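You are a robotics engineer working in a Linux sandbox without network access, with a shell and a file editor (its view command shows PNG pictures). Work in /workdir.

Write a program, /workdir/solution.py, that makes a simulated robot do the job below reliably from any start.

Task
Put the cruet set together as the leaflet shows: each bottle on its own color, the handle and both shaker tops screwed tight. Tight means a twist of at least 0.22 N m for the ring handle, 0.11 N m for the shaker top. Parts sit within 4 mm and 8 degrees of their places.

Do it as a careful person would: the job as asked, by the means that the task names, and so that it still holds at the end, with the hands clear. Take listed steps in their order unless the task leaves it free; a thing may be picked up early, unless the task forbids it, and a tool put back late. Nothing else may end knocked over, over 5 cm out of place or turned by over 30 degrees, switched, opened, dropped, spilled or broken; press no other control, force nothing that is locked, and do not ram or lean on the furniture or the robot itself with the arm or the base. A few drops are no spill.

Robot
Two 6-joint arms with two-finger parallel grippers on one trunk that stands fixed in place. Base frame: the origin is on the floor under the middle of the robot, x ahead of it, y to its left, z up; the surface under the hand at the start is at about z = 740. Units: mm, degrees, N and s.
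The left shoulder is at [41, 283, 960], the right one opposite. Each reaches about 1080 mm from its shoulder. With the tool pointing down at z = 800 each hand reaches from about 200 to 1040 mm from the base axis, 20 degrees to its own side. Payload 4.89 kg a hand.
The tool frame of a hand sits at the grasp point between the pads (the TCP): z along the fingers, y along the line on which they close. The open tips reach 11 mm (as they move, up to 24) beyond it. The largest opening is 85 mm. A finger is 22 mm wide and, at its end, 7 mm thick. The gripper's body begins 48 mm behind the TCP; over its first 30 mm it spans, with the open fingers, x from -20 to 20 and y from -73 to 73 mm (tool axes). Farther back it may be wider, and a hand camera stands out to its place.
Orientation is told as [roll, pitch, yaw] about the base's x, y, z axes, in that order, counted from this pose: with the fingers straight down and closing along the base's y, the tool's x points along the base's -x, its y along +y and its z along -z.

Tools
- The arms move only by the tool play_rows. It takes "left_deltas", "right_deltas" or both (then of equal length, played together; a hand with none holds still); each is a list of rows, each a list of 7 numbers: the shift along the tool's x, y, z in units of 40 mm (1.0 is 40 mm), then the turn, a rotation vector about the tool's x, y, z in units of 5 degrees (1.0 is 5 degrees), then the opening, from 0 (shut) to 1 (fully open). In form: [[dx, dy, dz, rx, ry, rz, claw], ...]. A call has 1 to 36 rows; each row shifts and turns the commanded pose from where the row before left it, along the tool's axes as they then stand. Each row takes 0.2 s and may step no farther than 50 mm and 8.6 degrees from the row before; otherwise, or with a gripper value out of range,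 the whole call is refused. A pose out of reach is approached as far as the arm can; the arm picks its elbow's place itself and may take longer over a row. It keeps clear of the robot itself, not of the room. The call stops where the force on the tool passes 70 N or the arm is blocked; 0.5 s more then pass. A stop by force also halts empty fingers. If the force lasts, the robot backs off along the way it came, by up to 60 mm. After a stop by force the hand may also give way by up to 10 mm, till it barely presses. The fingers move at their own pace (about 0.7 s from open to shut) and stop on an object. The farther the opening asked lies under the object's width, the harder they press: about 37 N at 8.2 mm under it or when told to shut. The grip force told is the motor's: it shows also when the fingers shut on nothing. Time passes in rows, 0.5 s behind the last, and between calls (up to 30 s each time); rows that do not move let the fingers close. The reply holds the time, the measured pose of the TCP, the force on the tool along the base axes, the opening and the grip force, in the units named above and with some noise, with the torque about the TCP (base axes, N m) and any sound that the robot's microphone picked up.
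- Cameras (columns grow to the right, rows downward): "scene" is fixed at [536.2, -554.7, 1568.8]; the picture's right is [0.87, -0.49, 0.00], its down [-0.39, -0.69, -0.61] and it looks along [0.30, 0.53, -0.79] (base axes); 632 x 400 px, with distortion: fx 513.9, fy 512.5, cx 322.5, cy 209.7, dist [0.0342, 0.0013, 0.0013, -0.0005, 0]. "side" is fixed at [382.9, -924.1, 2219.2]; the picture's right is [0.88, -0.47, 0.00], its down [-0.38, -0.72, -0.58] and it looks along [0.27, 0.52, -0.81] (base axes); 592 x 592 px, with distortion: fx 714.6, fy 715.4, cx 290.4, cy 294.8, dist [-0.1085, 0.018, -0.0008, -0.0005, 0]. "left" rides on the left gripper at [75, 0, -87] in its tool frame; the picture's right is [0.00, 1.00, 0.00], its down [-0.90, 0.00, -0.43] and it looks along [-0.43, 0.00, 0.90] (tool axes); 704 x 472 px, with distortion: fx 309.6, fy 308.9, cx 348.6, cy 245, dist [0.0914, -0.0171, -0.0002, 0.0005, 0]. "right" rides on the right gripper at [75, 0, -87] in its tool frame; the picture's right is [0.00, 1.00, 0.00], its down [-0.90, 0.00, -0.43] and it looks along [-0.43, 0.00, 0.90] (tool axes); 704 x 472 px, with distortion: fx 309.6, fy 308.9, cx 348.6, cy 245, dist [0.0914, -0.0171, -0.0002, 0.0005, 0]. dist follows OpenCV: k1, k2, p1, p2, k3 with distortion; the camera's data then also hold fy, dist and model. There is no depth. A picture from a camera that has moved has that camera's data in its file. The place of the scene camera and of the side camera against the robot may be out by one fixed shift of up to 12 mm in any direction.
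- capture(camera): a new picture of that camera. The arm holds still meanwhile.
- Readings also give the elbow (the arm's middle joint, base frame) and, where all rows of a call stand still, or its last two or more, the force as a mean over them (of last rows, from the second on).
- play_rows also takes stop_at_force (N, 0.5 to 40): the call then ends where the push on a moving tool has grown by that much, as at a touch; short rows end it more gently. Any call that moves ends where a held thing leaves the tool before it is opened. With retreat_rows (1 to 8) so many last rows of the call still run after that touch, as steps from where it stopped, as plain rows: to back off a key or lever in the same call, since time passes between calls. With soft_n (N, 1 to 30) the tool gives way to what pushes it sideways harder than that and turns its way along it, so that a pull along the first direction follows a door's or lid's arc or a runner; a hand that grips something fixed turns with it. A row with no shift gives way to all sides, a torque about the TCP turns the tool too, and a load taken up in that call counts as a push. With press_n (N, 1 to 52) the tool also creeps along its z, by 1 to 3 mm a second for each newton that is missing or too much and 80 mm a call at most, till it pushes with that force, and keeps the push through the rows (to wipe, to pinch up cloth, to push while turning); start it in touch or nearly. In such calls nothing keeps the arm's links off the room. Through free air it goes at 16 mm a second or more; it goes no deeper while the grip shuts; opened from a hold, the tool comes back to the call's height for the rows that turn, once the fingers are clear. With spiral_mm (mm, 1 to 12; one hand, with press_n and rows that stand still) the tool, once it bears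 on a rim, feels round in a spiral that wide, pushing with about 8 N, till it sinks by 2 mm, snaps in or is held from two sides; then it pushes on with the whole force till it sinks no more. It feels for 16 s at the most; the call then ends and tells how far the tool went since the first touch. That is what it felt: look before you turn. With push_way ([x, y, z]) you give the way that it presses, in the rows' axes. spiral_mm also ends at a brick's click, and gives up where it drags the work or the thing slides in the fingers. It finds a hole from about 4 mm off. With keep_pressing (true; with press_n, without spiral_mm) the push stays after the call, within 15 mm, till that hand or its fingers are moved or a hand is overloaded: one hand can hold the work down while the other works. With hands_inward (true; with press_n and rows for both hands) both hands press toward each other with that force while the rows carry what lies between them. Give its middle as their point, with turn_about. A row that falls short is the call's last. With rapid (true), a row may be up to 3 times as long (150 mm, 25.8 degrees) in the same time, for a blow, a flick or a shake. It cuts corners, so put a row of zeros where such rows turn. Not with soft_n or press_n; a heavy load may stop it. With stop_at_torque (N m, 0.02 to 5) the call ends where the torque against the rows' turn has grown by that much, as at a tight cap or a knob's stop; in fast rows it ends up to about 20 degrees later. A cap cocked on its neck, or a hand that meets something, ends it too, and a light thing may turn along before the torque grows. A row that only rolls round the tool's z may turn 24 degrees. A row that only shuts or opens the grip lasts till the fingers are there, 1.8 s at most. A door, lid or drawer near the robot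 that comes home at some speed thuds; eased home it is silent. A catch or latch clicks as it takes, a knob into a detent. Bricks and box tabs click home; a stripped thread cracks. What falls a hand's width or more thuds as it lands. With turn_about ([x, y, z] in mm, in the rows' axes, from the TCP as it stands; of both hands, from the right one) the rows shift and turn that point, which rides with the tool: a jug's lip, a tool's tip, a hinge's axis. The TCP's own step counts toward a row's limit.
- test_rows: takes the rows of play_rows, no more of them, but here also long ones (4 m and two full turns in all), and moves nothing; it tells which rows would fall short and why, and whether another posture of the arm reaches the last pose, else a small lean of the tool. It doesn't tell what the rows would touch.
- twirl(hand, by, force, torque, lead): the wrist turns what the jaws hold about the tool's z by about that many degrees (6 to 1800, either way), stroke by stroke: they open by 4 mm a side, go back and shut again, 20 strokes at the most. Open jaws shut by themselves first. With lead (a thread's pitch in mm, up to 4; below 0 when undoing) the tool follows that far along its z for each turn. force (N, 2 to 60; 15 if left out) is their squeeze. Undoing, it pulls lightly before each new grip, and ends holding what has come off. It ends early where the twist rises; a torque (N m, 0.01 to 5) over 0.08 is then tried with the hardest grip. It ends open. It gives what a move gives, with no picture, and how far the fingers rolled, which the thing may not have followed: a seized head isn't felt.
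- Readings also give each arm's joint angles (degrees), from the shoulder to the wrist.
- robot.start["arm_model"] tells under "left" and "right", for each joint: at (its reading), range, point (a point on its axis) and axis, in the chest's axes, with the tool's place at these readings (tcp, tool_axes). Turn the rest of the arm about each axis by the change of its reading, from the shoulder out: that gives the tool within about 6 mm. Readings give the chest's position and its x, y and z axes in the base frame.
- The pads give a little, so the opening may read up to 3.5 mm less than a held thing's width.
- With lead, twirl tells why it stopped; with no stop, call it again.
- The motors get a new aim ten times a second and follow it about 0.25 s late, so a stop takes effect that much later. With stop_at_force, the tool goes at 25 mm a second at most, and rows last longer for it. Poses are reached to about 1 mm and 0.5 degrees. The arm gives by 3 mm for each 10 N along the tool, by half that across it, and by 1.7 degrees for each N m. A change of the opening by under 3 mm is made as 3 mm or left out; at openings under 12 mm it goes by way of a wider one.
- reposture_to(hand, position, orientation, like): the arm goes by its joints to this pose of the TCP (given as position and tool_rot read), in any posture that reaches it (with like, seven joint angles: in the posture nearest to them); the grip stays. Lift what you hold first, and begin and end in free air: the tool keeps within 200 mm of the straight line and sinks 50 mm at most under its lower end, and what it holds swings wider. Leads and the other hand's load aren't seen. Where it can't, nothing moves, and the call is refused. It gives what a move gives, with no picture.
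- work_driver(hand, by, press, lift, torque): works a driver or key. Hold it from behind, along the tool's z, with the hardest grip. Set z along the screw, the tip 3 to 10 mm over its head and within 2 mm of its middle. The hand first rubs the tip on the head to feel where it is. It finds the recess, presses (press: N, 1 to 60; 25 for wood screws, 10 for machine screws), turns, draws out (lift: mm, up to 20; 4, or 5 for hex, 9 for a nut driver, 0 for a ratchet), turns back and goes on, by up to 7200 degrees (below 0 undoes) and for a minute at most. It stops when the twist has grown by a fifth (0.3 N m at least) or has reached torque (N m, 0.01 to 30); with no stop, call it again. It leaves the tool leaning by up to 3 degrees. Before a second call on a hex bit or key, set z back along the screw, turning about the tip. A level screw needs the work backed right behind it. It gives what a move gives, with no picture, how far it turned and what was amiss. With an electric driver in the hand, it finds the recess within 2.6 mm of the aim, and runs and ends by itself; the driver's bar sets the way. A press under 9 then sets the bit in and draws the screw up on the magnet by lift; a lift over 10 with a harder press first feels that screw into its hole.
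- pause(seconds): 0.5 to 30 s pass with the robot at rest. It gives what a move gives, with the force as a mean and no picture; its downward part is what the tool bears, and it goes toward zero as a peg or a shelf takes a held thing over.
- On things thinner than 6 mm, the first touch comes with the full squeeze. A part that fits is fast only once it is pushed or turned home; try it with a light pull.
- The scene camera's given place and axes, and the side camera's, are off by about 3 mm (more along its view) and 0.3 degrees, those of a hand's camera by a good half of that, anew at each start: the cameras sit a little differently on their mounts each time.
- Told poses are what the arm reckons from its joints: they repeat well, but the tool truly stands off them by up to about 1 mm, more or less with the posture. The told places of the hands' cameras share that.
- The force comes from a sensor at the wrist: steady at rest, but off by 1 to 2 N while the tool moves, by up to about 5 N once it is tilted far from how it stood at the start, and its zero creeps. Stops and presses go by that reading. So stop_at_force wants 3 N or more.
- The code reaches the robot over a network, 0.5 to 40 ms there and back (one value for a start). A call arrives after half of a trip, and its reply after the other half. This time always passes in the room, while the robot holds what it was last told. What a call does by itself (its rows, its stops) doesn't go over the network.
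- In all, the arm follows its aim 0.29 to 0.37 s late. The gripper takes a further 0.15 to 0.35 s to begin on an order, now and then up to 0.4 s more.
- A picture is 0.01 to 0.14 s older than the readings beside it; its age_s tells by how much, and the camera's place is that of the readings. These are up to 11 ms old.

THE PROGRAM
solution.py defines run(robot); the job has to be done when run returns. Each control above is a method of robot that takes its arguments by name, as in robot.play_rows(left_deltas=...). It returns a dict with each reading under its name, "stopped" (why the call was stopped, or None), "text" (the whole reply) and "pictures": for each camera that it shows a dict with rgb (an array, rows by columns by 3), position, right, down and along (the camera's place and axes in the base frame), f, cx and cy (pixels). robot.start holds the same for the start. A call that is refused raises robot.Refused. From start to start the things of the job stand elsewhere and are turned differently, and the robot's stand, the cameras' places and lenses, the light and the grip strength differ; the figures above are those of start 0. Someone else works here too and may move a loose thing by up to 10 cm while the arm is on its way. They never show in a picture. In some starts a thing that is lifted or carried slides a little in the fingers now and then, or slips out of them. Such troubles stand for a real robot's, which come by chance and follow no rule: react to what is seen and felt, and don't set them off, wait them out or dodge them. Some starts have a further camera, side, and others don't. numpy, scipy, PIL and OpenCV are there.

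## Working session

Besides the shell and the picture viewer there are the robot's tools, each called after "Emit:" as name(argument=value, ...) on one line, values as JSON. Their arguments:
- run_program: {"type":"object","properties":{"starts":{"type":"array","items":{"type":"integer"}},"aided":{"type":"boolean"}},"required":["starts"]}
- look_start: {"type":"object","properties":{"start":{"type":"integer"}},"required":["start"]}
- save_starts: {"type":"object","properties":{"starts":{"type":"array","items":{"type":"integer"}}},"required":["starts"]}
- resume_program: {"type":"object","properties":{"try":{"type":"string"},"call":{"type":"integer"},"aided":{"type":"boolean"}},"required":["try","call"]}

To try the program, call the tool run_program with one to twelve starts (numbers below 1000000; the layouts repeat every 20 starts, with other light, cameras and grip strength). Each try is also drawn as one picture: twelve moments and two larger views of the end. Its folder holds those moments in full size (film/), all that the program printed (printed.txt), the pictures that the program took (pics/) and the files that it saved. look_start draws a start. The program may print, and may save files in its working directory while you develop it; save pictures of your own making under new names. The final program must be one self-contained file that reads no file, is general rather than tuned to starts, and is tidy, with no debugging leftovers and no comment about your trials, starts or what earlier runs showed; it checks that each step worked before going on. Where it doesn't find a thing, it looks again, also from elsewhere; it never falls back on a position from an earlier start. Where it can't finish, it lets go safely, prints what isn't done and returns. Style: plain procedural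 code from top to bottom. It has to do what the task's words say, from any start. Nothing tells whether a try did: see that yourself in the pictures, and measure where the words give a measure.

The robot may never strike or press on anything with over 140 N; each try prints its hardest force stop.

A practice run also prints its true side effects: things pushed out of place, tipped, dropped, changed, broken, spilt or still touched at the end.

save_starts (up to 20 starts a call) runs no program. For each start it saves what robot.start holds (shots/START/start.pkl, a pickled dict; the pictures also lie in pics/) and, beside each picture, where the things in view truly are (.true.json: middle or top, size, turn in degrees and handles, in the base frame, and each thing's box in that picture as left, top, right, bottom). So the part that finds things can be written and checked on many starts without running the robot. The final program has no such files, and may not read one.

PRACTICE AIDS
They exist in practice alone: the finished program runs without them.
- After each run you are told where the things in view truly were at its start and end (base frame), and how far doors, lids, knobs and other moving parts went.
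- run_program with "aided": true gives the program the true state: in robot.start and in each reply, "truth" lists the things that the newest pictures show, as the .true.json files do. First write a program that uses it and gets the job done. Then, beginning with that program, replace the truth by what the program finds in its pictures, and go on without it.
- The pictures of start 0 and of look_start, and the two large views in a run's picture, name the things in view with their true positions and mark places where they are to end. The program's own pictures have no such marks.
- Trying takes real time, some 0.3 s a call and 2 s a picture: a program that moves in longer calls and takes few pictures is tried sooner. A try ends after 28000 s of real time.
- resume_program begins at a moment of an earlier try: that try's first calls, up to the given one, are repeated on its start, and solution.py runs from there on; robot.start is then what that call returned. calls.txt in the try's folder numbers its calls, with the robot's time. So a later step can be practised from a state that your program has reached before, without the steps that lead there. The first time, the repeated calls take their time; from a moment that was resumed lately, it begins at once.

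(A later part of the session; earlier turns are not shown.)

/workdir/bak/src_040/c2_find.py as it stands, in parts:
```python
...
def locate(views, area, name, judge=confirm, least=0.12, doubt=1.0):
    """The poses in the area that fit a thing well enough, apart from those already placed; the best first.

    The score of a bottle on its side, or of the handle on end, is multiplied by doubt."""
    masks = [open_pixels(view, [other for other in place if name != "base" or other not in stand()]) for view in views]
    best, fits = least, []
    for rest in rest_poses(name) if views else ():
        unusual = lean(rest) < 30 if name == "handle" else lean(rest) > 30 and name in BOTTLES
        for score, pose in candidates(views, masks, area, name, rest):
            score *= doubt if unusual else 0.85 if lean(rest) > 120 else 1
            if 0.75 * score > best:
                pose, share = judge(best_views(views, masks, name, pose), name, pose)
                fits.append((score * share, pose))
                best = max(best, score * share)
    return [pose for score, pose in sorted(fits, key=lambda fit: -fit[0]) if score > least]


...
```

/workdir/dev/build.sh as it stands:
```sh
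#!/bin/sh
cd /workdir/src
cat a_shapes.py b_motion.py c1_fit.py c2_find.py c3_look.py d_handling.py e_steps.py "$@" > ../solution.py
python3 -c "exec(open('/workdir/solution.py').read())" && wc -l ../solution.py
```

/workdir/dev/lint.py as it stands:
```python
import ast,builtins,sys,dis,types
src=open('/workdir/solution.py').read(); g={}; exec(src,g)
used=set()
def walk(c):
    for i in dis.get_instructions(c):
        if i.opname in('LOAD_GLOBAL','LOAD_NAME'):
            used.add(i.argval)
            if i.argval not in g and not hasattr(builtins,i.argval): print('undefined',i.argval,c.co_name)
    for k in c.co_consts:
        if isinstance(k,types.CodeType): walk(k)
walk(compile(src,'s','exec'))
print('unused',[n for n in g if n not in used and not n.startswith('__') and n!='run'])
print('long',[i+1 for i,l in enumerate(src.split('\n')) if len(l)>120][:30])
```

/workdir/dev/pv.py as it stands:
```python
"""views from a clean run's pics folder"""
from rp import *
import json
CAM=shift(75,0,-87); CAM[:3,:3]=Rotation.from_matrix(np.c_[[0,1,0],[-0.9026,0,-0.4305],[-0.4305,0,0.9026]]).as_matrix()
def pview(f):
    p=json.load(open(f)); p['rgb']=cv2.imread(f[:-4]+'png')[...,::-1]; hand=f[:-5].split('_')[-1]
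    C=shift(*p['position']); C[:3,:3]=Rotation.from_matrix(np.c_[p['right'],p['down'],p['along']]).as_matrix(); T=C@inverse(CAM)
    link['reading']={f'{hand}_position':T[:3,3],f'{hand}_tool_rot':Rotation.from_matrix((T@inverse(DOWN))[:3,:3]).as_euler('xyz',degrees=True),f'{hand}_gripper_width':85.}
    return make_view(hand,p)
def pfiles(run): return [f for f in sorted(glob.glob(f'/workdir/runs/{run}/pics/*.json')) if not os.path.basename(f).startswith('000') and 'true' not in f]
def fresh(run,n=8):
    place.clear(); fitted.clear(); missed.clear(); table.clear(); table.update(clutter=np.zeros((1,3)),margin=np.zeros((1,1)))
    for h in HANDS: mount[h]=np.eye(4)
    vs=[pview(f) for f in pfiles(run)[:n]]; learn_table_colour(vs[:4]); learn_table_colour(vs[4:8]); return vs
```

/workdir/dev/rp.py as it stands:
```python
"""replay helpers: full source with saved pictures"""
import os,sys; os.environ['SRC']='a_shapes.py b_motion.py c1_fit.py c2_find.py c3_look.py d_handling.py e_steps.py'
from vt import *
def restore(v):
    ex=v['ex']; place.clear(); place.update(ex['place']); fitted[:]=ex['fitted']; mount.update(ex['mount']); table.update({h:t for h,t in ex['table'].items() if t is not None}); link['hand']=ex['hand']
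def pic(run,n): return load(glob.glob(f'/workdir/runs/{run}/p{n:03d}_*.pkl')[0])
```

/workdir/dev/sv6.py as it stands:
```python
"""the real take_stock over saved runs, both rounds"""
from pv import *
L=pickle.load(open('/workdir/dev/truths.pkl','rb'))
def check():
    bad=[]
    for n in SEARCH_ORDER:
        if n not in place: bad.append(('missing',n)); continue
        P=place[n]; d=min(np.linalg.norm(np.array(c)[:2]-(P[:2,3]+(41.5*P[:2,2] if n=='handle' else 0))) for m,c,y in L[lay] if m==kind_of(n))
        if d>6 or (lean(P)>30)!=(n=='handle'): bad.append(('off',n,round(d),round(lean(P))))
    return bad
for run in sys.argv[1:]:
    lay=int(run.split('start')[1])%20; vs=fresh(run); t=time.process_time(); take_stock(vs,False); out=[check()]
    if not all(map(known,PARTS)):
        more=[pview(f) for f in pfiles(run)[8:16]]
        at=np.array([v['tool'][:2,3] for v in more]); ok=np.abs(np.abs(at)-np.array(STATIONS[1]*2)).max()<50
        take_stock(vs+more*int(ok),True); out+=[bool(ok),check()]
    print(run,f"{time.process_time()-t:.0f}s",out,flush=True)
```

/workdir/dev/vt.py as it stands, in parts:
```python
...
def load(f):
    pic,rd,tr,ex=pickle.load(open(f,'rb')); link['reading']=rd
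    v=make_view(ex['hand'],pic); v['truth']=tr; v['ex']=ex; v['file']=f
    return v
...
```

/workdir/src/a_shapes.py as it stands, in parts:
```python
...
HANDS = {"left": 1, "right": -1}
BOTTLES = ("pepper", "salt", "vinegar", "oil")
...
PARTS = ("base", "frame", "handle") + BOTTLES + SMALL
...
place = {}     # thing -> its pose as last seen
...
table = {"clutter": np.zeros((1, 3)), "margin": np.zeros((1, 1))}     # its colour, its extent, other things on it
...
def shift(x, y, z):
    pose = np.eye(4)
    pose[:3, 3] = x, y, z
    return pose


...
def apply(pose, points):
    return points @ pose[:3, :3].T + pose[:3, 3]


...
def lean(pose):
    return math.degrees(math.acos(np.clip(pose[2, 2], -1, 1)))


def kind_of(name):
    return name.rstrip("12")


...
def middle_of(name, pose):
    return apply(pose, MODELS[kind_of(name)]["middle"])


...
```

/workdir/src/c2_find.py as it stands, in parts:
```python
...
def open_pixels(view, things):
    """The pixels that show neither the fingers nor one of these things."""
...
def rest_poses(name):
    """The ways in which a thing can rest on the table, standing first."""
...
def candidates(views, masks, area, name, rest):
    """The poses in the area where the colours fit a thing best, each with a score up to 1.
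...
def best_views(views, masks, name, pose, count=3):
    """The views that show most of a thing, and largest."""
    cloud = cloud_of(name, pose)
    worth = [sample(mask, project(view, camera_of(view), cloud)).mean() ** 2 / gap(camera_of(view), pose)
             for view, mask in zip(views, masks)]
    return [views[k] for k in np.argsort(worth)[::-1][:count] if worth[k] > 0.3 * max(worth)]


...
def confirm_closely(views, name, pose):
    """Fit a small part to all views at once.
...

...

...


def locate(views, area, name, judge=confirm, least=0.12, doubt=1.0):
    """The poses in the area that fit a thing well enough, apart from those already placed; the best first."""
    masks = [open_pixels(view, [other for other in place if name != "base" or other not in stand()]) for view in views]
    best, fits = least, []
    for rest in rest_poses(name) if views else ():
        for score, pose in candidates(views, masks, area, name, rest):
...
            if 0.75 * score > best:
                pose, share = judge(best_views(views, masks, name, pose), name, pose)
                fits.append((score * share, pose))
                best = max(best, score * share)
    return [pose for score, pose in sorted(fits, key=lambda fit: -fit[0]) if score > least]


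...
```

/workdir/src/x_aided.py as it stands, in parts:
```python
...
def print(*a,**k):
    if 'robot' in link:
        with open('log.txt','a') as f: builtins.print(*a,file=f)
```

```bash
cd /workdir; python3 - <<'EOF'
def sub(path, old, new):
    s=open(path).read(); assert s.count(old)==1,(path,old); open(path,'w').write(s.replace(old,new))
sub('src/c2_find.py','''        unusual = lean(rest) < 30 if name == "handle" else lean(rest) > 30 and name in BOTTLES
        for score, pose in candidates(views, masks, area, name, rest):
            score *= doubt if unusual else 0.85 if lean(rest) > 120 else 1
''','''        for score, pose in candidates(views, masks, area, name, rest):
            score *= weight_of(name, rest, doubt)
''')
sub('src/c2_find.py','''def locate(views, area, name, judge=confirm, least=0.12, doubt=1.0):
    """The poses in the area that fit a thing well enough, apart from those already placed; the best first.

    The score of a bottle on its side, or of the handle on end, is multiplied by doubt."""
''','''def weight_of(name, rest, doubt):
    """How much a match of colours counts. An upturned top looks like an upright one, and a cork like the table.

    A bottle on its side and the handle on end are seldom found, and count by doubt."""
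    if lean(rest) > 120:
        return 0.85 if kind_of(name) == "top" else 1.25
    seldom = lean(rest) < 30 if name == "handle" else lean(rest) > 30 and name in BOTTLES
    return doubt if seldom else 1


def locate(views, area, name, judge=confirm, least=0.12, doubt=1.0):
    """The poses in the area that fit a thing well enough, apart from those already placed; the best first."""
''')
EOF
dev/build.sh; python3 dev/lint.py; diff -r bak/src_040 src | grep -v '^Only'; ls runs/042_start148 | head -80 | tr '\n' ' '; cat dev/vt.py | cut -c1-260; ls -d runs/* | wc -l; grep -l "DROP " runs/*/log.txt | tr '\n' ' '
```

```text
1541 ../solution.py
unused []
long []
diff -r bak/src_040/c2_find.py src/c2_find.py
55c55
<               "stopper": [shift(0, 0, 9) @ turn(87, 0, 0)],
---
>               "stopper": [shift(0, 0, 9) @ turn(87, 0, 0), shift(0, 0, 34.9) @ turn(142, 0, 0)],
131c131,133
<     """Fit a small part to all views at once. On its side it may head any way, and the handle's ring may be propped."""
---
>     """Fit a small part to all views at once.
> 
>     On its side it may head any way, the handle's ring may be propped, and a stopper rocks on its round knob."""
134a137
>     pose = max(fits, key=lambda fit: fit[1])[0]
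136,137c139,143
<         propped = max(fits, key=lambda fit: fit[1])[0] @ turn(-8, 0, 0)
<         fits += [refine(views, name, propped @ turn(0, 0, roll), [2, 2, 2, 5, 5, 5]) for roll in range(-75, 76, 30)]
---
>         fits += [refine(views, name, pose @ turn(-8, 0, 0) @ turn(0, 0, roll), [2, 2, 2, 5, 5, 5])
>                  for roll in range(-75, 76, 30)]
>     if kind_of(name) == "stopper" and lean(pose) > 120:
>         fits += [refine(views, name, pose @ shift(0, 0, 28.5) @ turn(tilt, 0, 0) @ shift(0, 0, -28.5),
>                         [2, 2, 0.5, 7, 7, 0]) for tilt in (0, 15, 30)]
141,142c147,154
< def locate(views, area, name, judge=confirm, least=0.12, doubt=1.0):
<     """The poses in the area that fit a thing well enough, apart from those already placed; the best first.
---
> def weight_of(name, rest, doubt):
>     """How much a match of colours counts. An upturned top looks like an upright one, and a cork like the table.
> 
>     A bottle on its side and the handle on end are seldom found, and count by doubt."""
>     if lean(rest) > 120:
>         return 0.85 if kind_of(name) == "top" else 1.25
>     seldom = lean(rest) < 30 if name == "handle" else lean(rest) > 30 and name in BOTTLES
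>     return doubt if seldom else 1
144c156,158
<     The score of a bottle on its side, or of the handle on end, is multiplied by doubt."""
---
> 
> def locate(views, area, name, judge=confirm, least=0.12, doubt=1.0):
>     """The poses in the area that fit a thing well enough, apart from those already placed; the best first."""
148d161
<         unusual = lean(rest) < 30 if name == "handle" else lean(rest) > 30 and name in BOTTLES
150c163
<             score *= doubt if unusual else 0.85 if lean(rest) > 120 else 1
---
>             score *= weight_of(name, rest, doubt)
diff -r bak/src_040/x_dev.py src/x_dev.py
60c60
< confirm=judged(confirm); confirm_closely=judged(confirm_closely); locate.__defaults__=(confirm,0.12)
---
> confirm=judged(confirm); confirm_closely=judged(confirm_closely); locate.__defaults__=(confirm,0.12,1.0)
calls.txt film film.png log.txt p001_survey.pkl p002_survey.pkl p003_survey.pkl p004_survey.pkl p005_survey.pkl p006_survey.pkl p007_survey.pkl p008_survey.pkl p009_look_at.pkl p010_put_down.pkl p011_calibrate.pkl p012_calibrate.pkl p013_calibrate.pkl p014_calibrate.pkl p015_calibrate.pkl p016_calibrate.pkl p017_calibrate.pkl p018_calibrate.pkl p019_look_at.pkl p020_put_down.pkl p021_look_at.pkl p022_look_at.pkl p023_put_down.pkl p024_find.pkl p025_find.pkl p026_find.pkl p027_look_closer.pkl p028_look_closer.pkl p029_look_closer.pkl p030_look_closer.pkl p031_look_closer.pkl p032_look_closer.pkl p033_look_closer.pkl p034_look_closer.pkl p035_look_closer.pkl p036_look_at.pkl p037_put_down.pkl p038_look_at.pkl p039_put_down.pkl p040_look_at.pkl p041_look_at.pkl p042_put_down.pkl p043_look_at.pkl p044_put_down.pkl p045_find.pkl p046_find.pkl p047_find.pkl p048_look_closer.pkl p049_look_closer.pkl p050_look_closer.pkl p051_look_at.pkl p052_put_down.pkl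 p053_look_at.pkl p054_find.pkl p055_find.pkl p056_find.pkl p057_look_closer.pkl p058_look_closer.pkl p059_look_closer.pkl p060_look_at.pkl p061_put_down.pkl p062_look_at.pkl p063_put_down.pkl p064_look_at.pkl pics printed.txt solution.py import sys,glob,pickle,time,os,re
src=''.join(open('/workdir/src/'+f).read() for f in os.environ.get('SRC','a_shapes.py b_motion.py c1_fit.py').split())
exec(compile(src,'src','exec'))
from mont import mont
np.set_printoptions(suppress=True,precision=2,linewidth=200)
NAMES={'cruet stand base':'base','bottle frame':'frame','oil cruet':'oil','vinegar cruet':'vinegar','salt shaker':'salt','pepper shaker':'pepper','ring handle':'handle','shaker top':'top','cruet stopper':'stopper','stopper holder':'holder'}
def tpose(t):
    T=shift(*t['centre'])@turn(0,0,t['yaw'])@turn(t['tilt'],0,0)@shift(0,0,-t['size'][2]/2)
    if t['tilt']==0 and abs(T[2,3]-740)<1: T[2,3]=740
    return T
def load(f):
    pic,rd,tr,ex=pickle.load(open(f,'rb')); link['reading']=rd
    v=make_view(ex['hand'],pic); v['truth']=tr; v['ex']=ex; v['file']=f
    return v
def settruth(v):
    place.clear()
    for t in v['truth']:
        k=NAMES.get(t['name'])
        if k:
            if k in('top','stopper'): k+='2' if k+'1' in place else '1'
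            place[k]=tpose(t)
def files(run,pat): return sorted(glob.glob(f'/workdir/runs/{run}/p*{pat}*.pkl'))
def draw(v,items,sc=5,pad=12,size=None,raw=False):
    cam=camera_of(v); P=np.vstack([project(v,cam,cloud_of(n,T)) for n,T in items])
    lo=np.maximum(P.min(0)-pad,0).astype(int); hi=np.minimum(P.max(0)+pad,[703,471]).astype(int)
    if size: sc=size/max(hi-lo)
    im=np.clip(v['rgb'][lo[1]:hi[1],lo[0]:hi[0],::-1],0,255).astype(np.uint8)
    im=cv2.resize(im,None,fx=sc,fy=sc,interpolation=cv2.INTER_CUBIC)
    if not raw:
      for n,T in items:
        pts,nr,w=outline_of(v,n,T)
        for q in (project(v,cam,apply(T,pts))-lo+.5)*sc-.5: cv2.circle(im,(int(round(q[0]*8)),int(round(q[1]*8))),10,(255,0,255),-1,cv2.LINE_AA,3)
    return im
def calib(run,hand):
    vs=[v for v in map(load,files(run,'calib')) if v['hand']==hand]
    settruth(vs[-1]); B=place['base']
    mount[hand]=np.eye(4)
    def at(x,v): return B@shift(x[0],x[1],0)@turn(0,0,x[2]), v['told']@shift(*x[3:6])@turn(*x[6:9])
    x,sh=fit_edges(vs,'base',at,[1,1,1,1.5,1.5,2,.25,.25,.25],(2,1,.7,.7))
    mount[hand]=shift(*x[3:6])@turn(*x[6:9])
    return vs,x,sh,at(x,vs[0])[0]
def mounts(run):
    f=f'/tmp/mount_{run}.pkl'
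    if os.path.exists(f): mount.update(pickle.load(open(f,'rb'))); return
    for h in HANDS: calib(run,h)
    pickle.dump(dict(mount),open(f,'wb'))
def target(v):
    """name in place (after settruth) of the part that this picture is about, and the expected pose"""
    tag=os.path.basename(v['file'])[:-4].split('_'); nm=tag[2]; settruth(v)
    E=v['tool']@inverse(v['ex']['extra']['hold']) if tag[1]=='held' else v['ex']['place'][nm]
    if tag[1]=='held':
        L=inverse(v['tool'])@E; z=-L[:3,3]@L[:3,2]; L=shift(0,-(L[:3,3]+z*L[:3,2])[1],0)@L; E=v['tool']@L
    c=[n for n in place if kind_of(n)==kind_of(nm)]
    if not c: return None,None
    n=min(c,key=lambda n:gap(place[n],E))
    return (n,E) if gap(place[n],E)<9 else (None,None)
def fitone(v):
    n,E=target(v)
    if n is None: return None
    tag=os.path.basename(v['file'])[:-4].split('_')[1]; rnd=kind_of(n) in('top','stopper')
    if tag=='held':
        ax=v['tool']@shift(0,0,12)
        T,sh=refine([v],n,E,[1,.5,2.5,.5,2,2 if n=='frame' else 0 if rnd else .5],ax)
    elif tag=='after': E=place[n]; T,sh=refine([v],n,E,[1,1,.5,1,1,0 if rnd else 2])
    else: T,sh=refine([v],n,E,[2,2,0,0,0,0 if rnd else 2])
    return n,E,T,sh
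169
runs/019_start13/log.txt runs/019_start14/log.txt runs/019_start15/log.txt runs/019_start16/log.txt runs/019_start17/log.txt runs/019_start18/log.txt runs/019_start20/log.txt runs/019_start22/log.txt runs/019_start25/log.txt runs/019_start26/log.txt runs/019_start27/log.txt runs/019_start39/log.txt runs/020_start31/log.txt runs/020_start32/log.txt runs/020_start33/log.txt runs/020_start35/log.txt runs/020_start36/log.txt runs/020_start38/log.txt runs/020_start41/log.txt runs/024_start28/log.txt runs/024_start29/log.txt runs/024_start34/log.txt runs/024_start35/log.txt runs/024_start36/log.txt runs/024_start37/log.txt runs/024_start42/log.txt runs/024_start52/log.txt runs/024_start53/log.txt runs/024_start54/log.txt runs/024_start58/log.txt runs/024_start59/log.txt 
```

```bash
cd /workdir/dev; export OMP_NUM_THREADS=1; grep -n "def restore" -A2 rp.py | cut -c1-420; cat > knobchk.py <<'EOF'
"""saved searches for a stopper: is the true one still the best, and how do false ones score?"""
from rp import *
import itertools
def truthposes(vs):
    ts=[t for v in vs for t in v['truth'] if t['name']=='cruet stopper' and t['centre'][2]<790]
    return [(np.array(t['centre']),t['tilt']) for t in ts]
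for run in sys.argv[1:]:
    fs=sorted(glob.glob(f'/workdir/runs/{run}/p[0-9]*.pkl')); tag=lambda f:os.path.basename(f)[5:-4]
    for t,g in itertools.groupby(fs,tag):
        g=list(g)
        if t not in('find','look_closer') or len(g)%3: continue
        for k in range(0,len(g),3):
            vs=[load(f) for f in g[k:k+3]]; restore(vs[0]); ex=vs[0]['ex']
            gone=[n for n in PARTS if n not in place]
            names=[n for n in gone if 'stopper' in n]
            if not names or len(gone)>1 or not all(h in table for h in HANDS): continue
            name=names[0]; spot=np.mean([(v['tool']@shift(-30,0,0))[:2,3] for v in vs],axis=0); r=75 if t=='look_closer' else 270
            T=[(c,l) for c,l in truthposes(vs) if all(np.linalg.norm(c[:2]-middle_of(o,P)[:2])>14 for o,P in place.items() if 'stopper' in o) and np.abs(c[:2]-spot).max()<r]
            masks=[open_pixels(v,place) for v in vs]; out=[]
            for rest in rest_poses(name):
                for s,p in candidates(vs,masks,(spot-r,spot+r),name,rest):
                    s*=weight_of(name,rest,1)
                    if s<0.15: continue
                    q,sh=confirm_closely(best_views(vs,masks,name,p),name,p); c=apply(q,np.array([0,0,20.6]))
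                    near=bool(T) and np.linalg.norm(c[:2]-T[0][0][:2])<25
                    ok=near and np.linalg.norm(c-T[0][0])<5 and abs(lean(q)-T[0][1])<15
                    out.append((round(float(s*sh),3),round(lean(q)),'ok' if ok else 'near' if near else 'far'))
            best=lambda kind:max([o[:2] for o in out if o[2]==kind],default=None)
            print(run,os.path.basename(g[k])[:4],t,'tilt',T and round(T[0][1]),'ok',best('ok'),'near',best('near'),'far',best('far'),flush=True)
EOF
RUNS=$(cd ../runs; for r in 024_* 026_* 036_* 041_* 042_*; do [ -f $r/log.txt ] && grep -q "lose ('stopper" $r/log.txt && echo $r; done); echo $RUNS
(python3 knobchk.py $(echo "$RUNS" | awk 'NR%2') > /tmp/a.out 2>&1 & python3 knobchk.py $(echo "$RUNS" | awk 'NR%2==0') > /tmp/b.out 2>&1; wait); cat /tmp/a.out /tmp/b.out | sort -k3,3 -s
```

```text
4:def restore(v):
5-    ex=v['ex']; place.clear(); place.update(ex['place']); fitted[:]=ex['fitted']; mount.update(ex['mount']); table.update({h:t for h,t in ex['table'].items() if t is not None}); link['hand']=ex['hand']
6-def pic(run,n): return load(glob.glob(f'/workdir/runs/{run}/p{n:03d}_*.pkl')[0])
024_start28 024_start29 024_start34 024_start35 024_start36 024_start37 024_start42 024_start52 024_start53 024_start54 024_start58 024_start59 026_start74 036_start80 036_start90 041_start150 042_start142 042_start145 042_start148 042_start153
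024_start28 p082 find tilt 87 ok (0.17, 87) near (0.074, 152) far (0.06, 87)
024_start34 p098 find tilt 87 ok (0.195, 87) near (0.072, 143) far (0.097, 142)
024_start36 p085 find tilt 87 ok (0.147, 87) near (0.076, 153) far (0.032, 0)
024_start42 p083 find tilt 87 ok (0.174, 87) near (0.074, 143) far (0.106, 142)
024_start53 p081 find tilt 87 ok (0.134, 87) near (0.069, 155) far (0.056, 142)
024_start58 p086 find tilt 87 ok (0.142, 87) near (0.077, 145) far (0.08, 142)
026_start74 p051 find tilt 87 ok (0.171, 87) near (0.063, 166) far (0.1, 139)
036_start90 p049 find tilt 87 ok (0.17, 87) near (0.077, 151) far (0.058, 87)
036_start90 p058 find tilt 87 ok (0.15, 87) near (0.065, 142) far (0.074, 143)
042_start142 p029 find tilt 142 ok (0.116, 143) near None far (0.05, 0)
042_start148 p024 find tilt 142 ok None near None far (0.126, 87)
042_start148 p045 find tilt 180 ok None near None far (0.091, 140)
042_start148 p054 find tilt 87 ok (0.146, 87) near (0.072, 154) far (0.025, 141)
024_start29 p074 find tilt 87 ok (0.22, 87) near (0.082, 157) far (0.062, 87)
024_start29 p083 find tilt 87 ok (0.163, 87) near (0.058, 152) far (0.044, 87)
024_start35 p094 find tilt 87 ok None near (0.074, 144) far (0.103, 87)
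024_start37 p077 find tilt 87 ok (0.209, 87) near (0.078, 142) far (0.051, 87)
024_start52 p090 find tilt 87 ok (0.18, 87) near (0.074, 144) far (0.07, 137)
024_start54 p068 find tilt 0 ok (0.327, 0) near (0.151, 144) far (0.047, 141)
024_start54 p071 find tilt 0 ok (0.355, 0) near (0.096, 169) far (0.072, 142)
024_start54 p078 find tilt 87 ok (0.154, 87) near (0.077, 142) far (0.049, 87)
024_start59 p067 find tilt [] ok None near None far (0.25, 0)
024_start59 p070 find tilt 0 ok (0.387, 0) near (0.109, 155) far (0.064, 141)
024_start59 p077 find tilt 87 ok (0.196, 87) near (0.077, 142) far (0.076, 157)
036_start80 p059 find tilt 87 ok (0.181, 87) near (0.078, 143) far (0.09, 141)
041_start150 p055 find tilt 180 ok (0.155, 177) near None far (0.054, 87)
041_start150 p064 find tilt 87 ok (0.194, 87) near (0.065, 142) far (0.094, 87)
042_start145 p023 find tilt 87 ok (0.181, 87) near (0.076, 155) far None
042_start153 p023 find tilt 180 ok (0.161, 178) near (0.033, 87) far (0.02, 0)
036_start90 p052 look_closer tilt 87 ok (0.194, 87) near (0.066, 141) far None
036_start90 p061 look_closer tilt 87 ok (0.178, 87) near (0.055, 143) far None
042_start142 p032 look_closer tilt 142 ok (0.065, 141) near None far None
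042_start142 p035 look_closer tilt [] ok None near None far (0.032, 87)
042_start142 p074 look_closer tilt [] ok None near None far (0.048, 141)
042_start142 p077 look_closer tilt [] ok None near None far (0.024, 0)
042_start142 p080 look_closer tilt [] ok None near None far None
042_start148 p027 look_closer tilt [] ok None near None far (0.03, 141)
042_start148 p030 look_closer tilt [] ok None near None far (0.021, 142)
042_start148 p033 look_closer tilt 142 ok (0.184, 141) near (0.033, 87) far None
042_start148 p048 look_closer tilt 180 ok (0.158, 176) near (0.027, 87) far None
042_start148 p057 look_closer tilt 87 ok (0.17, 87) near (0.057, 142) far None
036_start80 p062 look_closer tilt 87 ok (0.235, 87) near (0.06, 143) far None
041_start150 p058 look_closer tilt 180 ok (0.16, 177) near (0.022, 87) far None
041_start150 p067 look_closer tilt 87 ok (0.185, 87) near (0.057, 141) far None
042_start145 p026 look_closer tilt 87 ok (0.192, 87) near (0.06, 146) far None
042_start153 p026 look_closer tilt 180 ok (0.136, 178) near (0.024, 87) far (0.02, 142)
```

```bash
cd /workdir; dev/build.sh; mkdir -p bak/src_043; cp src/*.py bak/src_043/; cp solution.py bak/solution_043.py; md5sum solution.py; cd dev; export OMP_NUM_THREADS=1; nohup nice python3 sv6.py $(cat /tmp/all.txt) > /tmp/sv6.out 2>&1 &
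```

```text
1541 ../solution.py
fe10921e9653a86f68005961533d9a62  solution.py
```

Emit:
run_program(starts=[156,157,158,159,160,161,162,163,164,165,166,167])

```text
start 156: the program ran to its end; ended at 986 s after 597 calls; force stops 0; side effects: none; picture: runs/043_start156/film.png
truly, at the start (base frame, mm): cruet stand base middle [658.0, 22.0, 782.0], turned -78.0 degrees; bottle frame middle [785.0, 210.0, 750.0], turned -107.0 degrees; oil cruet middle [876.0, 80.0, 790.0], turned 113.0 degrees; cruet stopper middle [972.0, 87.0, 760.0], turned 123.0 degrees; vinegar cruet middle [959.0, -10.0, 790.0], turned -2.0 degrees; cruet stopper middle [934.0, 275.0, 760.0], turned -130.0 degrees; salt shaker middle [788.0, 35.0, 779.0], turned -48.0 degrees; pepper shaker middle [972.0, -413.0, 779.0], turned 54.0 degrees; ring handle middle [905.0, -108.0, 749.0], turned 163.0 degrees; shaker top middle [893.0, -215.0, 751.0], turned -59.0 degrees; shaker top middle [640.0, -146.0, 751.0], turned -65.0 degrees; stopper holder middle [820.0, 350.0, 751.0], turned -90.0 degrees
truly, at the end (base frame, mm): cruet stand base middle [589.0, 11.0, 782.0], turned -120.0 degrees; bottle frame middle [589.0, 11.0, 800.0], turned -120.0 degrees; oil cruet middle [635.0, 22.0, 802.0], turned 150.0 degrees; cruet stopper middle [601.0, -34.0, 858.0], turned 90.0 degrees; vinegar cruet middle [600.0, -34.0, 802.0], turned 60.0 degrees; cruet stopper middle [636.0, 22.0, 858.0], turned -137.0 degrees; salt shaker middle [576.0, 58.0, 791.0], turned 58.0 degrees; pepper shaker middle [542.0, -1.0, 791.0], turned 147.0 degrees; ring handle middle [589.0, 11.0, 853.0], turned 149.0 degrees; shaker top middle [542.0, -1.0, 829.0], turned -31.0 degrees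; shaker top middle [576.0, 58.0, 829.0], turned -110.0 degrees
The cruet set is together.

start 157: the program ran to its end; ended at 1158 s after 707 calls; force stops 0; side effects: none; picture: runs/043_start157/film.png
truly, at the start (base frame, mm): cruet stand base middle [833.0, 105.0, 782.0], turned -90.0 degrees; bottle frame middle [719.0, 291.0, 750.0], turned 68.0 degrees; oil cruet middle [724.0, -228.0, 790.0], turned -31.0 degrees; cruet stopper middle [918.0, 416.0, 760.0], turned 166.0 degrees; vinegar cruet middle [670.0, 77.0, 790.0], turned -34.0 degrees; cruet stopper middle [795.0, 541.0, 760.0], turned 158.0 degrees; salt shaker middle [806.0, -51.0, 779.0], turned -103.0 degrees; pepper shaker middle [936.0, -43.0, 779.0], turned -126.0 degrees; ring handle middle [895.0, 307.0, 749.0], turned 142.0 degrees; shaker top middle [823.0, -204.0, 751.0], turned 54.0 degrees; shaker top middle [664.0, -34.0, 751.0], turned -156.0 degrees; stopper holder middle [820.0, 450.0, 751.0], turned -90.0 degrees
truly, at the end (base frame, mm): cruet stand base middle [566.0, -158.0, 782.0], turned -135.0 degrees; bottle frame middle [566.0, -158.0, 800.0], turned 45.0 degrees; oil cruet middle [614.0, -158.0, 802.0], turned 45.0 degrees; cruet stopper middle [567.0, -208.0, 858.0], turned 41.0 degrees; vinegar cruet middle [566.0, -207.0, 802.0], turned -45.0 degrees; cruet stopper middle [614.0, -158.0, 858.0], turned 131.0 degrees; salt shaker middle [566.0, -110.0, 791.0], turned -49.0 degrees; pepper shaker middle [518.0, -158.0, 791.0], turned -139.0 degrees; ring handle middle [566.0, -158.0, 853.0], turned -178.0 degrees; shaker top middle [518.0, -158.0, 829.0], turned 36.0 degrees; shaker top middle [566.0, -110.0, 829.0], turned -100.0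 degrees
The cruet set is together.

start 158: the program ran to its end; ended at 963 s after 605 calls; force stops 0; side effects: none; picture: runs/043_start158/film.png
truly, at the start (base frame, mm): cruet stand base middle [828.0, 216.0, 782.0], turned 20.0 degrees; bottle frame middle [614.0, 340.0, 750.0], turned 15.0 degrees; oil cruet middle [943.0, 71.0, 790.0], turned 33.0 degrees; cruet stopper middle [959.0, 288.0, 760.0], turned 27.0 degrees; vinegar cruet middle [725.0, -119.0, 790.0], turned -31.0 degrees; cruet stopper middle [673.0, 78.0, 760.0], turned 73.0 degrees; salt shaker middle [829.0, -194.0, 779.0], turned 153.0 degrees; pepper shaker middle [979.0, -101.0, 779.0], turned -13.0 degrees; ring handle middle [937.0, 407.0, 749.0], turned -80.0 degrees; shaker top middle [806.0, -113.0, 751.0], turned 57.0 degrees; shaker top middle [759.0, 29.0, 751.0], turned 65.0 degrees; stopper holder middle [820.0, 450.0, 751.0], turned -90.0 degrees
truly, at the end (base frame, mm): cruet stand base middle [569.0, -28.0, 782.0], turned -30.0 degrees; bottle frame middle [570.0, -29.0, 800.0], turned -30.0 degrees; oil cruet middle [556.0, 18.0, 802.0], turned 60.0 degrees; cruet stopper middle [615.0, -17.0, 858.0], turned 25.0 degrees; vinegar cruet middle [615.0, -16.0, 802.0], turned 60.0 degrees; cruet stopper middle [556.0, 18.0, 858.0], turned 102.0 degrees; salt shaker middle [523.0, -41.0, 791.0], turned -124.0 degrees; pepper shaker middle [581.0, -75.0, 791.0], turned 58.0 degrees; ring handle middle [569.0, -28.0, 853.0], turned -32.0 degrees; shaker top middle [581.0, -75.0, 829.0], turned 130.0 degrees; shaker top middle [523.0, -41.0, 829.0], turned 92.0 degrees
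The cruet set is together.

start 159: the program ran to its end; ended at 936 s after 579 calls; force stops 0; side effects: none; picture: runs/043_start159/film.png
truly, at the start (base frame, mm): cruet stand base middle [876.0, 57.0, 782.0], turned -82.0 degrees; bottle frame middle [623.0, 216.0, 750.0], turned 2.0 degrees; oil cruet middle [749.0, -201.0, 790.0], turned 12.0 degrees; cruet stopper middle [878.0, 395.0, 760.0], turned -164.0 degrees; vinegar cruet middle [684.0, 5.0, 790.0], turned -62.0 degrees; cruet stopper middle [949.0, 474.0, 760.0], turned 111.0 degrees; salt shaker middle [700.0, -265.0, 779.0], turned -18.0 degrees; pepper shaker middle [808.0, -311.0, 779.0], turned 131.0 degrees; ring handle middle [900.0, 207.0, 749.0], turned -156.0 degrees; shaker top middle [989.0, -371.0, 751.0], turned -96.0 degrees; shaker top middle [895.0, -130.0, 751.0], turned 167.0 degrees
truly, at the end (base frame, mm): cruet stand base middle [569.0, -140.0, 782.0], turned -135.0 degrees; bottle frame middle [569.0, -140.0, 800.0], turned 45.0 degrees; oil cruet middle [617.0, -141.0, 802.0], turned 45.0 degrees; cruet stopper middle [617.0, -142.0, 858.0], turned 152.0 degrees; vinegar cruet middle [570.0, -189.0, 802.0], turned -46.0 degrees; cruet stopper middle [570.0, -189.0, 858.0], turned 19.0 degrees; salt shaker middle [569.0, -92.0, 791.0], turned -48.0 degrees; pepper shaker middle [521.0, -140.0, 791.0], turned 131.0 degrees; ring handle middle [569.0, -140.0, 853.0], turned -59.0 degrees; shaker top middle [521.0, -140.0, 829.0], turned -85.0 degrees; shaker top middle [569.0, -92.0, 829.0], turned -136.0 degrees
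The cruet set is together.

start 160: the program ran to its end; ended at 1020 s after 606 calls; force stops 0; side effects: none; picture: runs/043_start160/film.png
truly, at the start (base frame, mm): cruet stand base middle [868.0, 26.0, 782.0], turned 155.0 degrees; bottle frame middle [779.0, 239.0, 750.0], turned -106.0 degrees; oil cruet middle [801.0, -121.0, 790.0], turned -145.0 degrees; cruet stopper middle [863.0, 486.0, 760.0], turned 53.0 degrees; vinegar cruet middle [927.0, -230.0, 790.0], turned 51.0 degrees; cruet stopper middle [693.0, 439.0, 760.0], turned 51.0 degrees; salt shaker middle [689.0, -225.0, 779.0], turned 149.0 degrees; pepper shaker middle [803.0, -344.0, 779.0], turned 147.0 degrees; ring handle middle [1026.0, -2.0, 749.0], turned 107.0 degrees; shaker top middle [874.0, -124.0, 751.0], turned 136.0 degrees; shaker top middle [733.0, 38.0, 751.0], turned 60.0 degrees; stopper holder middle [870.0, 400.0, 751.0], turned -90.0 degrees
truly, at the end (base frame, mm): cruet stand base middle [600.0, -41.0, 782.0], turned 150.0 degrees; bottle frame middle [600.0, -42.0, 800.0], turned -120.0 degrees; oil cruet middle [613.0, -89.0, 802.0], turned 150.0 degrees; cruet stopper middle [614.0, -89.0, 858.0], turned -55.0 degrees; vinegar cruet middle [553.0, -54.0, 802.0], turned 150.0 degrees; cruet stopper middle [554.0, -55.0, 858.0], turned 34.0 degrees; salt shaker middle [647.0, -29.0, 791.0], turned 146.0 degrees; pepper shaker middle [588.0, 5.0, 791.0], turned -123.0 degrees; ring handle middle [600.0, -41.0, 853.0], turned 17.0 degrees; shaker top middle [588.0, 5.0, 829.0], turned -151.0 degrees; shaker top middle [647.0, -29.0, 829.0], turned 42.0 degrees
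The cruet set is together.

start 161: the program ran to its end; ended at 901 s after 547 calls; force stops 0; side effects: none; picture: runs/043_start161/film.png
truly, at the start (base frame, mm): cruet stand base middle [834.0, -131.0, 782.0], turned -87.0 degrees; bottle frame middle [778.0, 58.0, 750.0], turned 0.0 degrees; oil cruet middle [949.0, -74.0, 790.0], turned -117.0 degrees; cruet stopper middle [592.0, 171.0, 760.0], turned 122.0 degrees; vinegar cruet middle [770.0, -304.0, 790.0], turned 31.0 degrees; cruet stopper middle [882.0, 120.0, 760.0], turned -32.0 degrees; salt shaker middle [686.0, -246.0, 779.0], turned 144.0 degrees; pepper shaker middle [664.0, -63.0, 779.0], turned 18.0 degrees; ring handle middle [651.0, 255.0, 749.0], turned 25.0 degrees; shaker top middle [897.0, -581.0, 751.0], turned -113.0 degrees; shaker top middle [908.0, -263.0, 751.0], turned 126.0 degrees; stopper holder middle [820.0, 250.0, 751.0], turned -90.0 degrees
truly, at the end (base frame, mm): cruet stand base middle [569.0, -169.0, 782.0], turned -77.0 degrees; bottle frame middle [570.0, -169.0, 800.0], turned 13.0 degrees; oil cruet middle [594.0, -129.0, 802.0], turned 103.0 degrees; cruet stopper middle [611.0, -196.0, 859.0], turned 108.0 degrees; vinegar cruet middle [610.0, -195.0, 802.0], turned 14.0 degrees; cruet stopper middle [594.0, -129.0, 858.0], turned -4.0 degrees; salt shaker middle [528.0, -145.0, 791.0], turned 103.0 degrees; pepper shaker middle [544.0, -210.0, 791.0], turned 9.0 degrees; ring handle middle [569.0, -169.0, 853.0], turned 130.0 degrees; shaker top middle [528.0, -145.0, 829.0], turned -116.0 degrees; shaker top middle [544.0, -210.0, 829.0], turned 165.0 degrees
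The cruet set is together.

start 162: the program ran to its end; ended at 950 s after 589 calls; force stops 0; side effects: none; picture: runs/043_start162/film.png
truly, at the start (base frame, mm): cruet stand base middle [663.0, 71.0, 782.0], turned -17.0 degrees; bottle frame middle [828.0, 269.0, 750.0], turned -5.0 degrees; oil cruet middle [832.0, -242.0, 790.0], turned 111.0 degrees; cruet stopper middle [929.0, 532.0, 760.0], turned 4.0 degrees; vinegar cruet middle [631.0, -192.0, 790.0], turned 108.0 degrees; cruet stopper middle [856.0, 100.0, 760.0], turned -140.0 degrees; salt shaker middle [938.0, 201.0, 779.0], turned -176.0 degrees; pepper shaker middle [873.0, -55.0, 779.0], turned -116.0 degrees; ring handle middle [612.0, 460.0, 749.0], turned 2.0 degrees; shaker top middle [884.0, 21.0, 751.0], turned -9.0 degrees; shaker top middle [955.0, -165.0, 751.0], turned 156.0 degrees
truly, at the end (base frame, mm): cruet stand base middle [663.0, 71.0, 782.0], turned -17.0 degrees; bottle frame middle [664.0, 71.0, 800.0], turned -17.0 degrees; oil cruet middle [640.0, 113.0, 802.0], turned 73.0 degrees; cruet stopper middle [641.0, 113.0, 858.0], turned -65.0 degrees; vinegar cruet middle [706.0, 94.0, 802.0], turned 73.0 degrees; cruet stopper middle [707.0, 94.0, 858.0], turned -123.0 degrees; salt shaker middle [620.0, 49.0, 791.0], turned -107.0 degrees; pepper shaker middle [686.0, 28.0, 791.0], turned -21.0 degrees; ring handle middle [663.0, 71.0, 853.0], turned -32.0 degrees; shaker top middle [686.0, 28.0, 829.0], turned -60.0 degrees; shaker top middle [620.0, 49.0, 829.0], turned -176.0 degrees
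The cruet set is together.

start 163: the program ran to its end; ended at 1118 s after 712 calls; force stops 0; side effects: none; picture: runs/043_start163/film.png
truly, at the start (base frame, mm): cruet stand base middle [773.0, 67.0, 782.0], turned 29.0 degrees; bottle frame middle [648.0, 327.0, 750.0], turned 13.0 degrees; oil cruet middle [950.0, 311.0, 790.0], turned -178.0 degrees; cruet stopper middle [961.0, 361.0, 760.0], turned -149.0 degrees; vinegar cruet middle [934.0, -273.0, 790.0], turned 109.0 degrees; cruet stopper middle [934.0, 237.0, 760.0], turned 107.0 degrees; salt shaker middle [949.0, 36.0, 779.0], turned -101.0 degrees; pepper shaker middle [947.0, 116.0, 779.0], turned 165.0 degrees; ring handle middle [951.0, 565.0, 749.0], turned 157.0 degrees; shaker top middle [851.0, -91.0, 751.0], turned -153.0 degrees; shaker top middle [621.0, -119.0, 751.0], turned -111.0 degrees; stopper holder middle [820.0, 500.0, 751.0], turned -90.0 degrees
truly, at the end (base frame, mm): cruet stand base middle [689.0, 21.0, 782.0], turned 75.0 degrees; bottle frame middle [689.0, 20.0, 800.0], turned -15.0 degrees; oil cruet middle [648.0, -4.0, 802.0], turned -104.0 degrees; cruet stopper middle [666.0, 61.0, 858.0], turned 163.0 degrees; vinegar cruet middle [666.0, 61.0, 802.0], turned -105.0 degrees; cruet stopper middle [648.0, -4.0, 858.0], turned 154.0 degrees; salt shaker middle [713.0, -21.0, 791.0], turned -18.0 degrees; pepper shaker middle [731.0, 45.0, 791.0], turned 74.0 degrees; ring handle middle [689.0, 21.0, 853.0], turned 151.0 degrees; shaker top middle [713.0, -21.0, 829.0], turned -66.0 degrees; shaker top middle [731.0, 45.0, 829.0], turned -98.0 degrees
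The cruet set is together.

start 164: the program ran to its end; ended at 931 s after 568 calls; force stops 0; side effects: none; picture: runs/043_start164/film.png
truly, at the start (base frame, mm): cruet stand base middle [862.0, 47.0, 782.0], turned -89.0 degrees; bottle frame middle [794.0, 251.0, 750.0], turned 172.0 degrees; oil cruet middle [781.0, -370.0, 790.0], turned -41.0 degrees; cruet stopper middle [623.0, 286.0, 760.0], turned -40.0 degrees; vinegar cruet middle [752.0, -123.0, 790.0], turned 84.0 degrees; cruet stopper middle [684.0, 63.0, 760.0], turned -28.0 degrees; salt shaker middle [714.0, 5.0, 779.0], turned -80.0 degrees; pepper shaker middle [790.0, -267.0, 779.0], turned -126.0 degrees; ring handle middle [987.0, 110.0, 749.0], turned -163.0 degrees; shaker top middle [810.0, -60.0, 751.0], turned -107.0 degrees; shaker top middle [752.0, -50.0, 751.0], turned 104.0 degrees; stopper holder middle [820.0, 400.0, 751.0], turned -90.0 degrees
truly, at the end (base frame, mm): cruet stand base middle [570.0, 152.0, 782.0], turned -105.0 degrees; bottle frame middle [570.0, 151.0, 800.0], turned 165.0 degrees; oil cruet middle [611.0, 175.0, 802.0], turned 76.0 degrees; cruet stopper middle [594.0, 109.0, 858.0], turned -88.0 degrees; vinegar cruet middle [593.0, 109.0, 802.0], turned 165.0 degrees; cruet stopper middle [612.0, 175.0, 858.0], turned -14.0 degrees; salt shaker middle [546.0, 193.0, 791.0], turned -18.0 degrees; pepper shaker middle [528.0, 128.0, 791.0], turned -18.0 degrees; ring handle middle [570.0, 152.0, 853.0], turned -28.0 degrees; shaker top middle [528.0, 128.0, 829.0], turned -80.0 degrees; shaker top middle [546.0, 193.0, 829.0], turned -167.0 degrees
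The cruet set is together.

start 165: the program ran to its end; ended at 937 s after 573 calls; force stops 0; side effects: none; picture: runs/043_start165/film.png
truly, at the start (base frame, mm): cruet stand base middle [856.0, -83.0, 782.0], turned -171.0 degrees; bottle frame middle [894.0, 97.0, 750.0], turned 14.0 degrees; oil cruet middle [645.0, -227.0, 790.0], turned 79.0 degrees; cruet stopper middle [779.0, 131.0, 760.0], turned -41.0 degrees; vinegar cruet middle [882.0, -421.0, 790.0], turned -135.0 degrees; cruet stopper middle [881.0, 288.0, 760.0], turned 109.0 degrees; salt shaker middle [636.0, -139.0, 779.0], turned 108.0 degrees; pepper shaker middle [837.0, -263.0, 779.0], turned 159.0 degrees; ring handle middle [827.0, 381.0, 749.0], turned -96.0 degrees; shaker top middle [673.0, -285.0, 751.0], turned -11.0 degrees; shaker top middle [818.0, -326.0, 751.0], turned 120.0 degrees; stopper holder middle [820.0, 250.0, 751.0], turned -90.0 degrees
truly, at the end (base frame, mm): cruet stand base middle [639.0, 59.0, 782.0], turned -150.0 degrees; bottle frame middle [639.0, 58.0, 800.0], turned -60.0 degrees; oil cruet middle [685.0, 46.0, 802.0], turned 119.0 degrees; cruet stopper middle [686.0, 46.0, 858.0], turned -40.0 degrees; vinegar cruet middle [627.0, 12.0, 802.0], turned -59.0 degrees; cruet stopper middle [627.0, 11.0, 858.0], turned 37.0 degrees; salt shaker middle [652.0, 105.0, 791.0], turned 117.0 degrees; pepper shaker middle [592.0, 70.0, 791.0], turned -150.0 degrees; ring handle middle [639.0, 59.0, 853.0], turned -19.0 degrees; shaker top middle [592.0, 70.0, 829.0], turned -26.0 degrees; shaker top middle [652.0, 105.0, 829.0], turned 177.0 degrees
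The cruet set is together.

start 166: the program ran to its end; ended at 1120 s after 667 calls; force stops 0; side effects: none; picture: runs/043_start166/film.png
truly, at the start (base frame, mm): cruet stand base middle [686.0, -49.0, 782.0], turned 2.0 degrees; bottle frame middle [736.0, 169.0, 750.0], turned 11.0 degrees; oil cruet middle [781.0, -211.0, 790.0], turned -127.0 degrees; cruet stopper middle [960.0, 255.0, 760.0], turned -27.0 degrees; vinegar cruet middle [815.0, -137.0, 790.0], turned 164.0 degrees; cruet stopper middle [881.0, 430.0, 760.0], turned 55.0 degrees; salt shaker middle [841.0, -18.0, 779.0], turned -131.0 degrees; pepper shaker middle [810.0, -288.0, 779.0], turned -125.0 degrees; ring handle middle [882.0, 121.0, 749.0], turned -169.0 degrees; shaker top middle [851.0, -201.0, 751.0], turned -9.0 degrees; shaker top middle [960.0, -110.0, 751.0], turned -121.0 degrees
truly, at the end (base frame, mm): cruet stand base middle [642.0, -41.0, 782.0], turned -30.0 degrees; bottle frame middle [642.0, -40.0, 800.0], turned 60.0 degrees; oil cruet middle [630.0, 5.0, 802.0], turned -120.0 degrees; cruet stopper middle [689.0, -30.0, 858.0], turned -35.0 degrees; vinegar cruet middle [689.0, -29.0, 802.0], turned -120.0 degrees; cruet stopper middle [630.0, 5.0, 858.0], turned 98.0 degrees; salt shaker middle [596.0, -53.0, 791.0], turned 146.0 degrees; pepper shaker middle [655.0, -87.0, 791.0], turned -32.0 degrees; ring handle middle [642.0, -41.0, 853.0], turned 14.0 degrees; shaker top middle [655.0, -87.0, 829.0], turned 78.0 degrees; shaker top middle [596.0, -53.0, 829.0], turned -140.0 degrees
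The cruet set is together.

start 167: the program ran to its end; ended at 944 s after 578 calls; force stops 0; side effects: none; picture: runs/043_start167/film.png
truly, at the start (base frame, mm): cruet stand base middle [914.0, 207.0, 782.0], turned -103.0 degrees; bottle frame middle [672.0, 348.0, 750.0], turned 49.0 degrees; oil cruet middle [773.0, 174.0, 790.0], turned -30.0 degrees; cruet stopper middle [659.0, 474.0, 760.0], turned 26.0 degrees; vinegar cruet middle [847.0, -52.0, 790.0], turned 7.0 degrees; cruet stopper middle [921.0, 385.0, 760.0], turned -162.0 degrees; salt shaker middle [792.0, 107.0, 779.0], turned -84.0 degrees; pepper shaker middle [712.0, 84.0, 779.0], turned 150.0 degrees; ring handle middle [918.0, 61.0, 749.0], turned -177.0 degrees; shaker top middle [598.0, -147.0, 751.0], turned -129.0 degrees; shaker top middle [751.0, -61.0, 751.0], turned -34.0 degrees; stopper holder middle [820.0, 500.0, 751.0], turned -90.0 degrees
truly, at the end (base frame, mm): cruet stand base middle [568.0, 159.0, 782.0], turned -105.0 degrees; bottle frame middle [568.0, 159.0, 800.0], turned -15.0 degrees; oil cruet middle [610.0, 183.0, 802.0], turned 74.0 degrees; cruet stopper middle [611.0, 183.0, 858.0], turned 28.0 degrees; vinegar cruet middle [592.0, 117.0, 802.0], turned 75.0 degrees; cruet stopper middle [593.0, 117.0, 858.0], turned 151.0 degrees; salt shaker middle [544.0, 201.0, 791.0], turned 71.0 degrees; pepper shaker middle [527.0, 134.0, 791.0], turned 75.0 degrees; ring handle middle [568.0, 159.0, 853.0], turned -17.0 degrees; shaker top middle [544.0, 201.0, 829.0], turned -162.0 degrees; shaker top middle [527.0, 134.0, 829.0], turned 25.0 degrees
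The cruet set is together.
```

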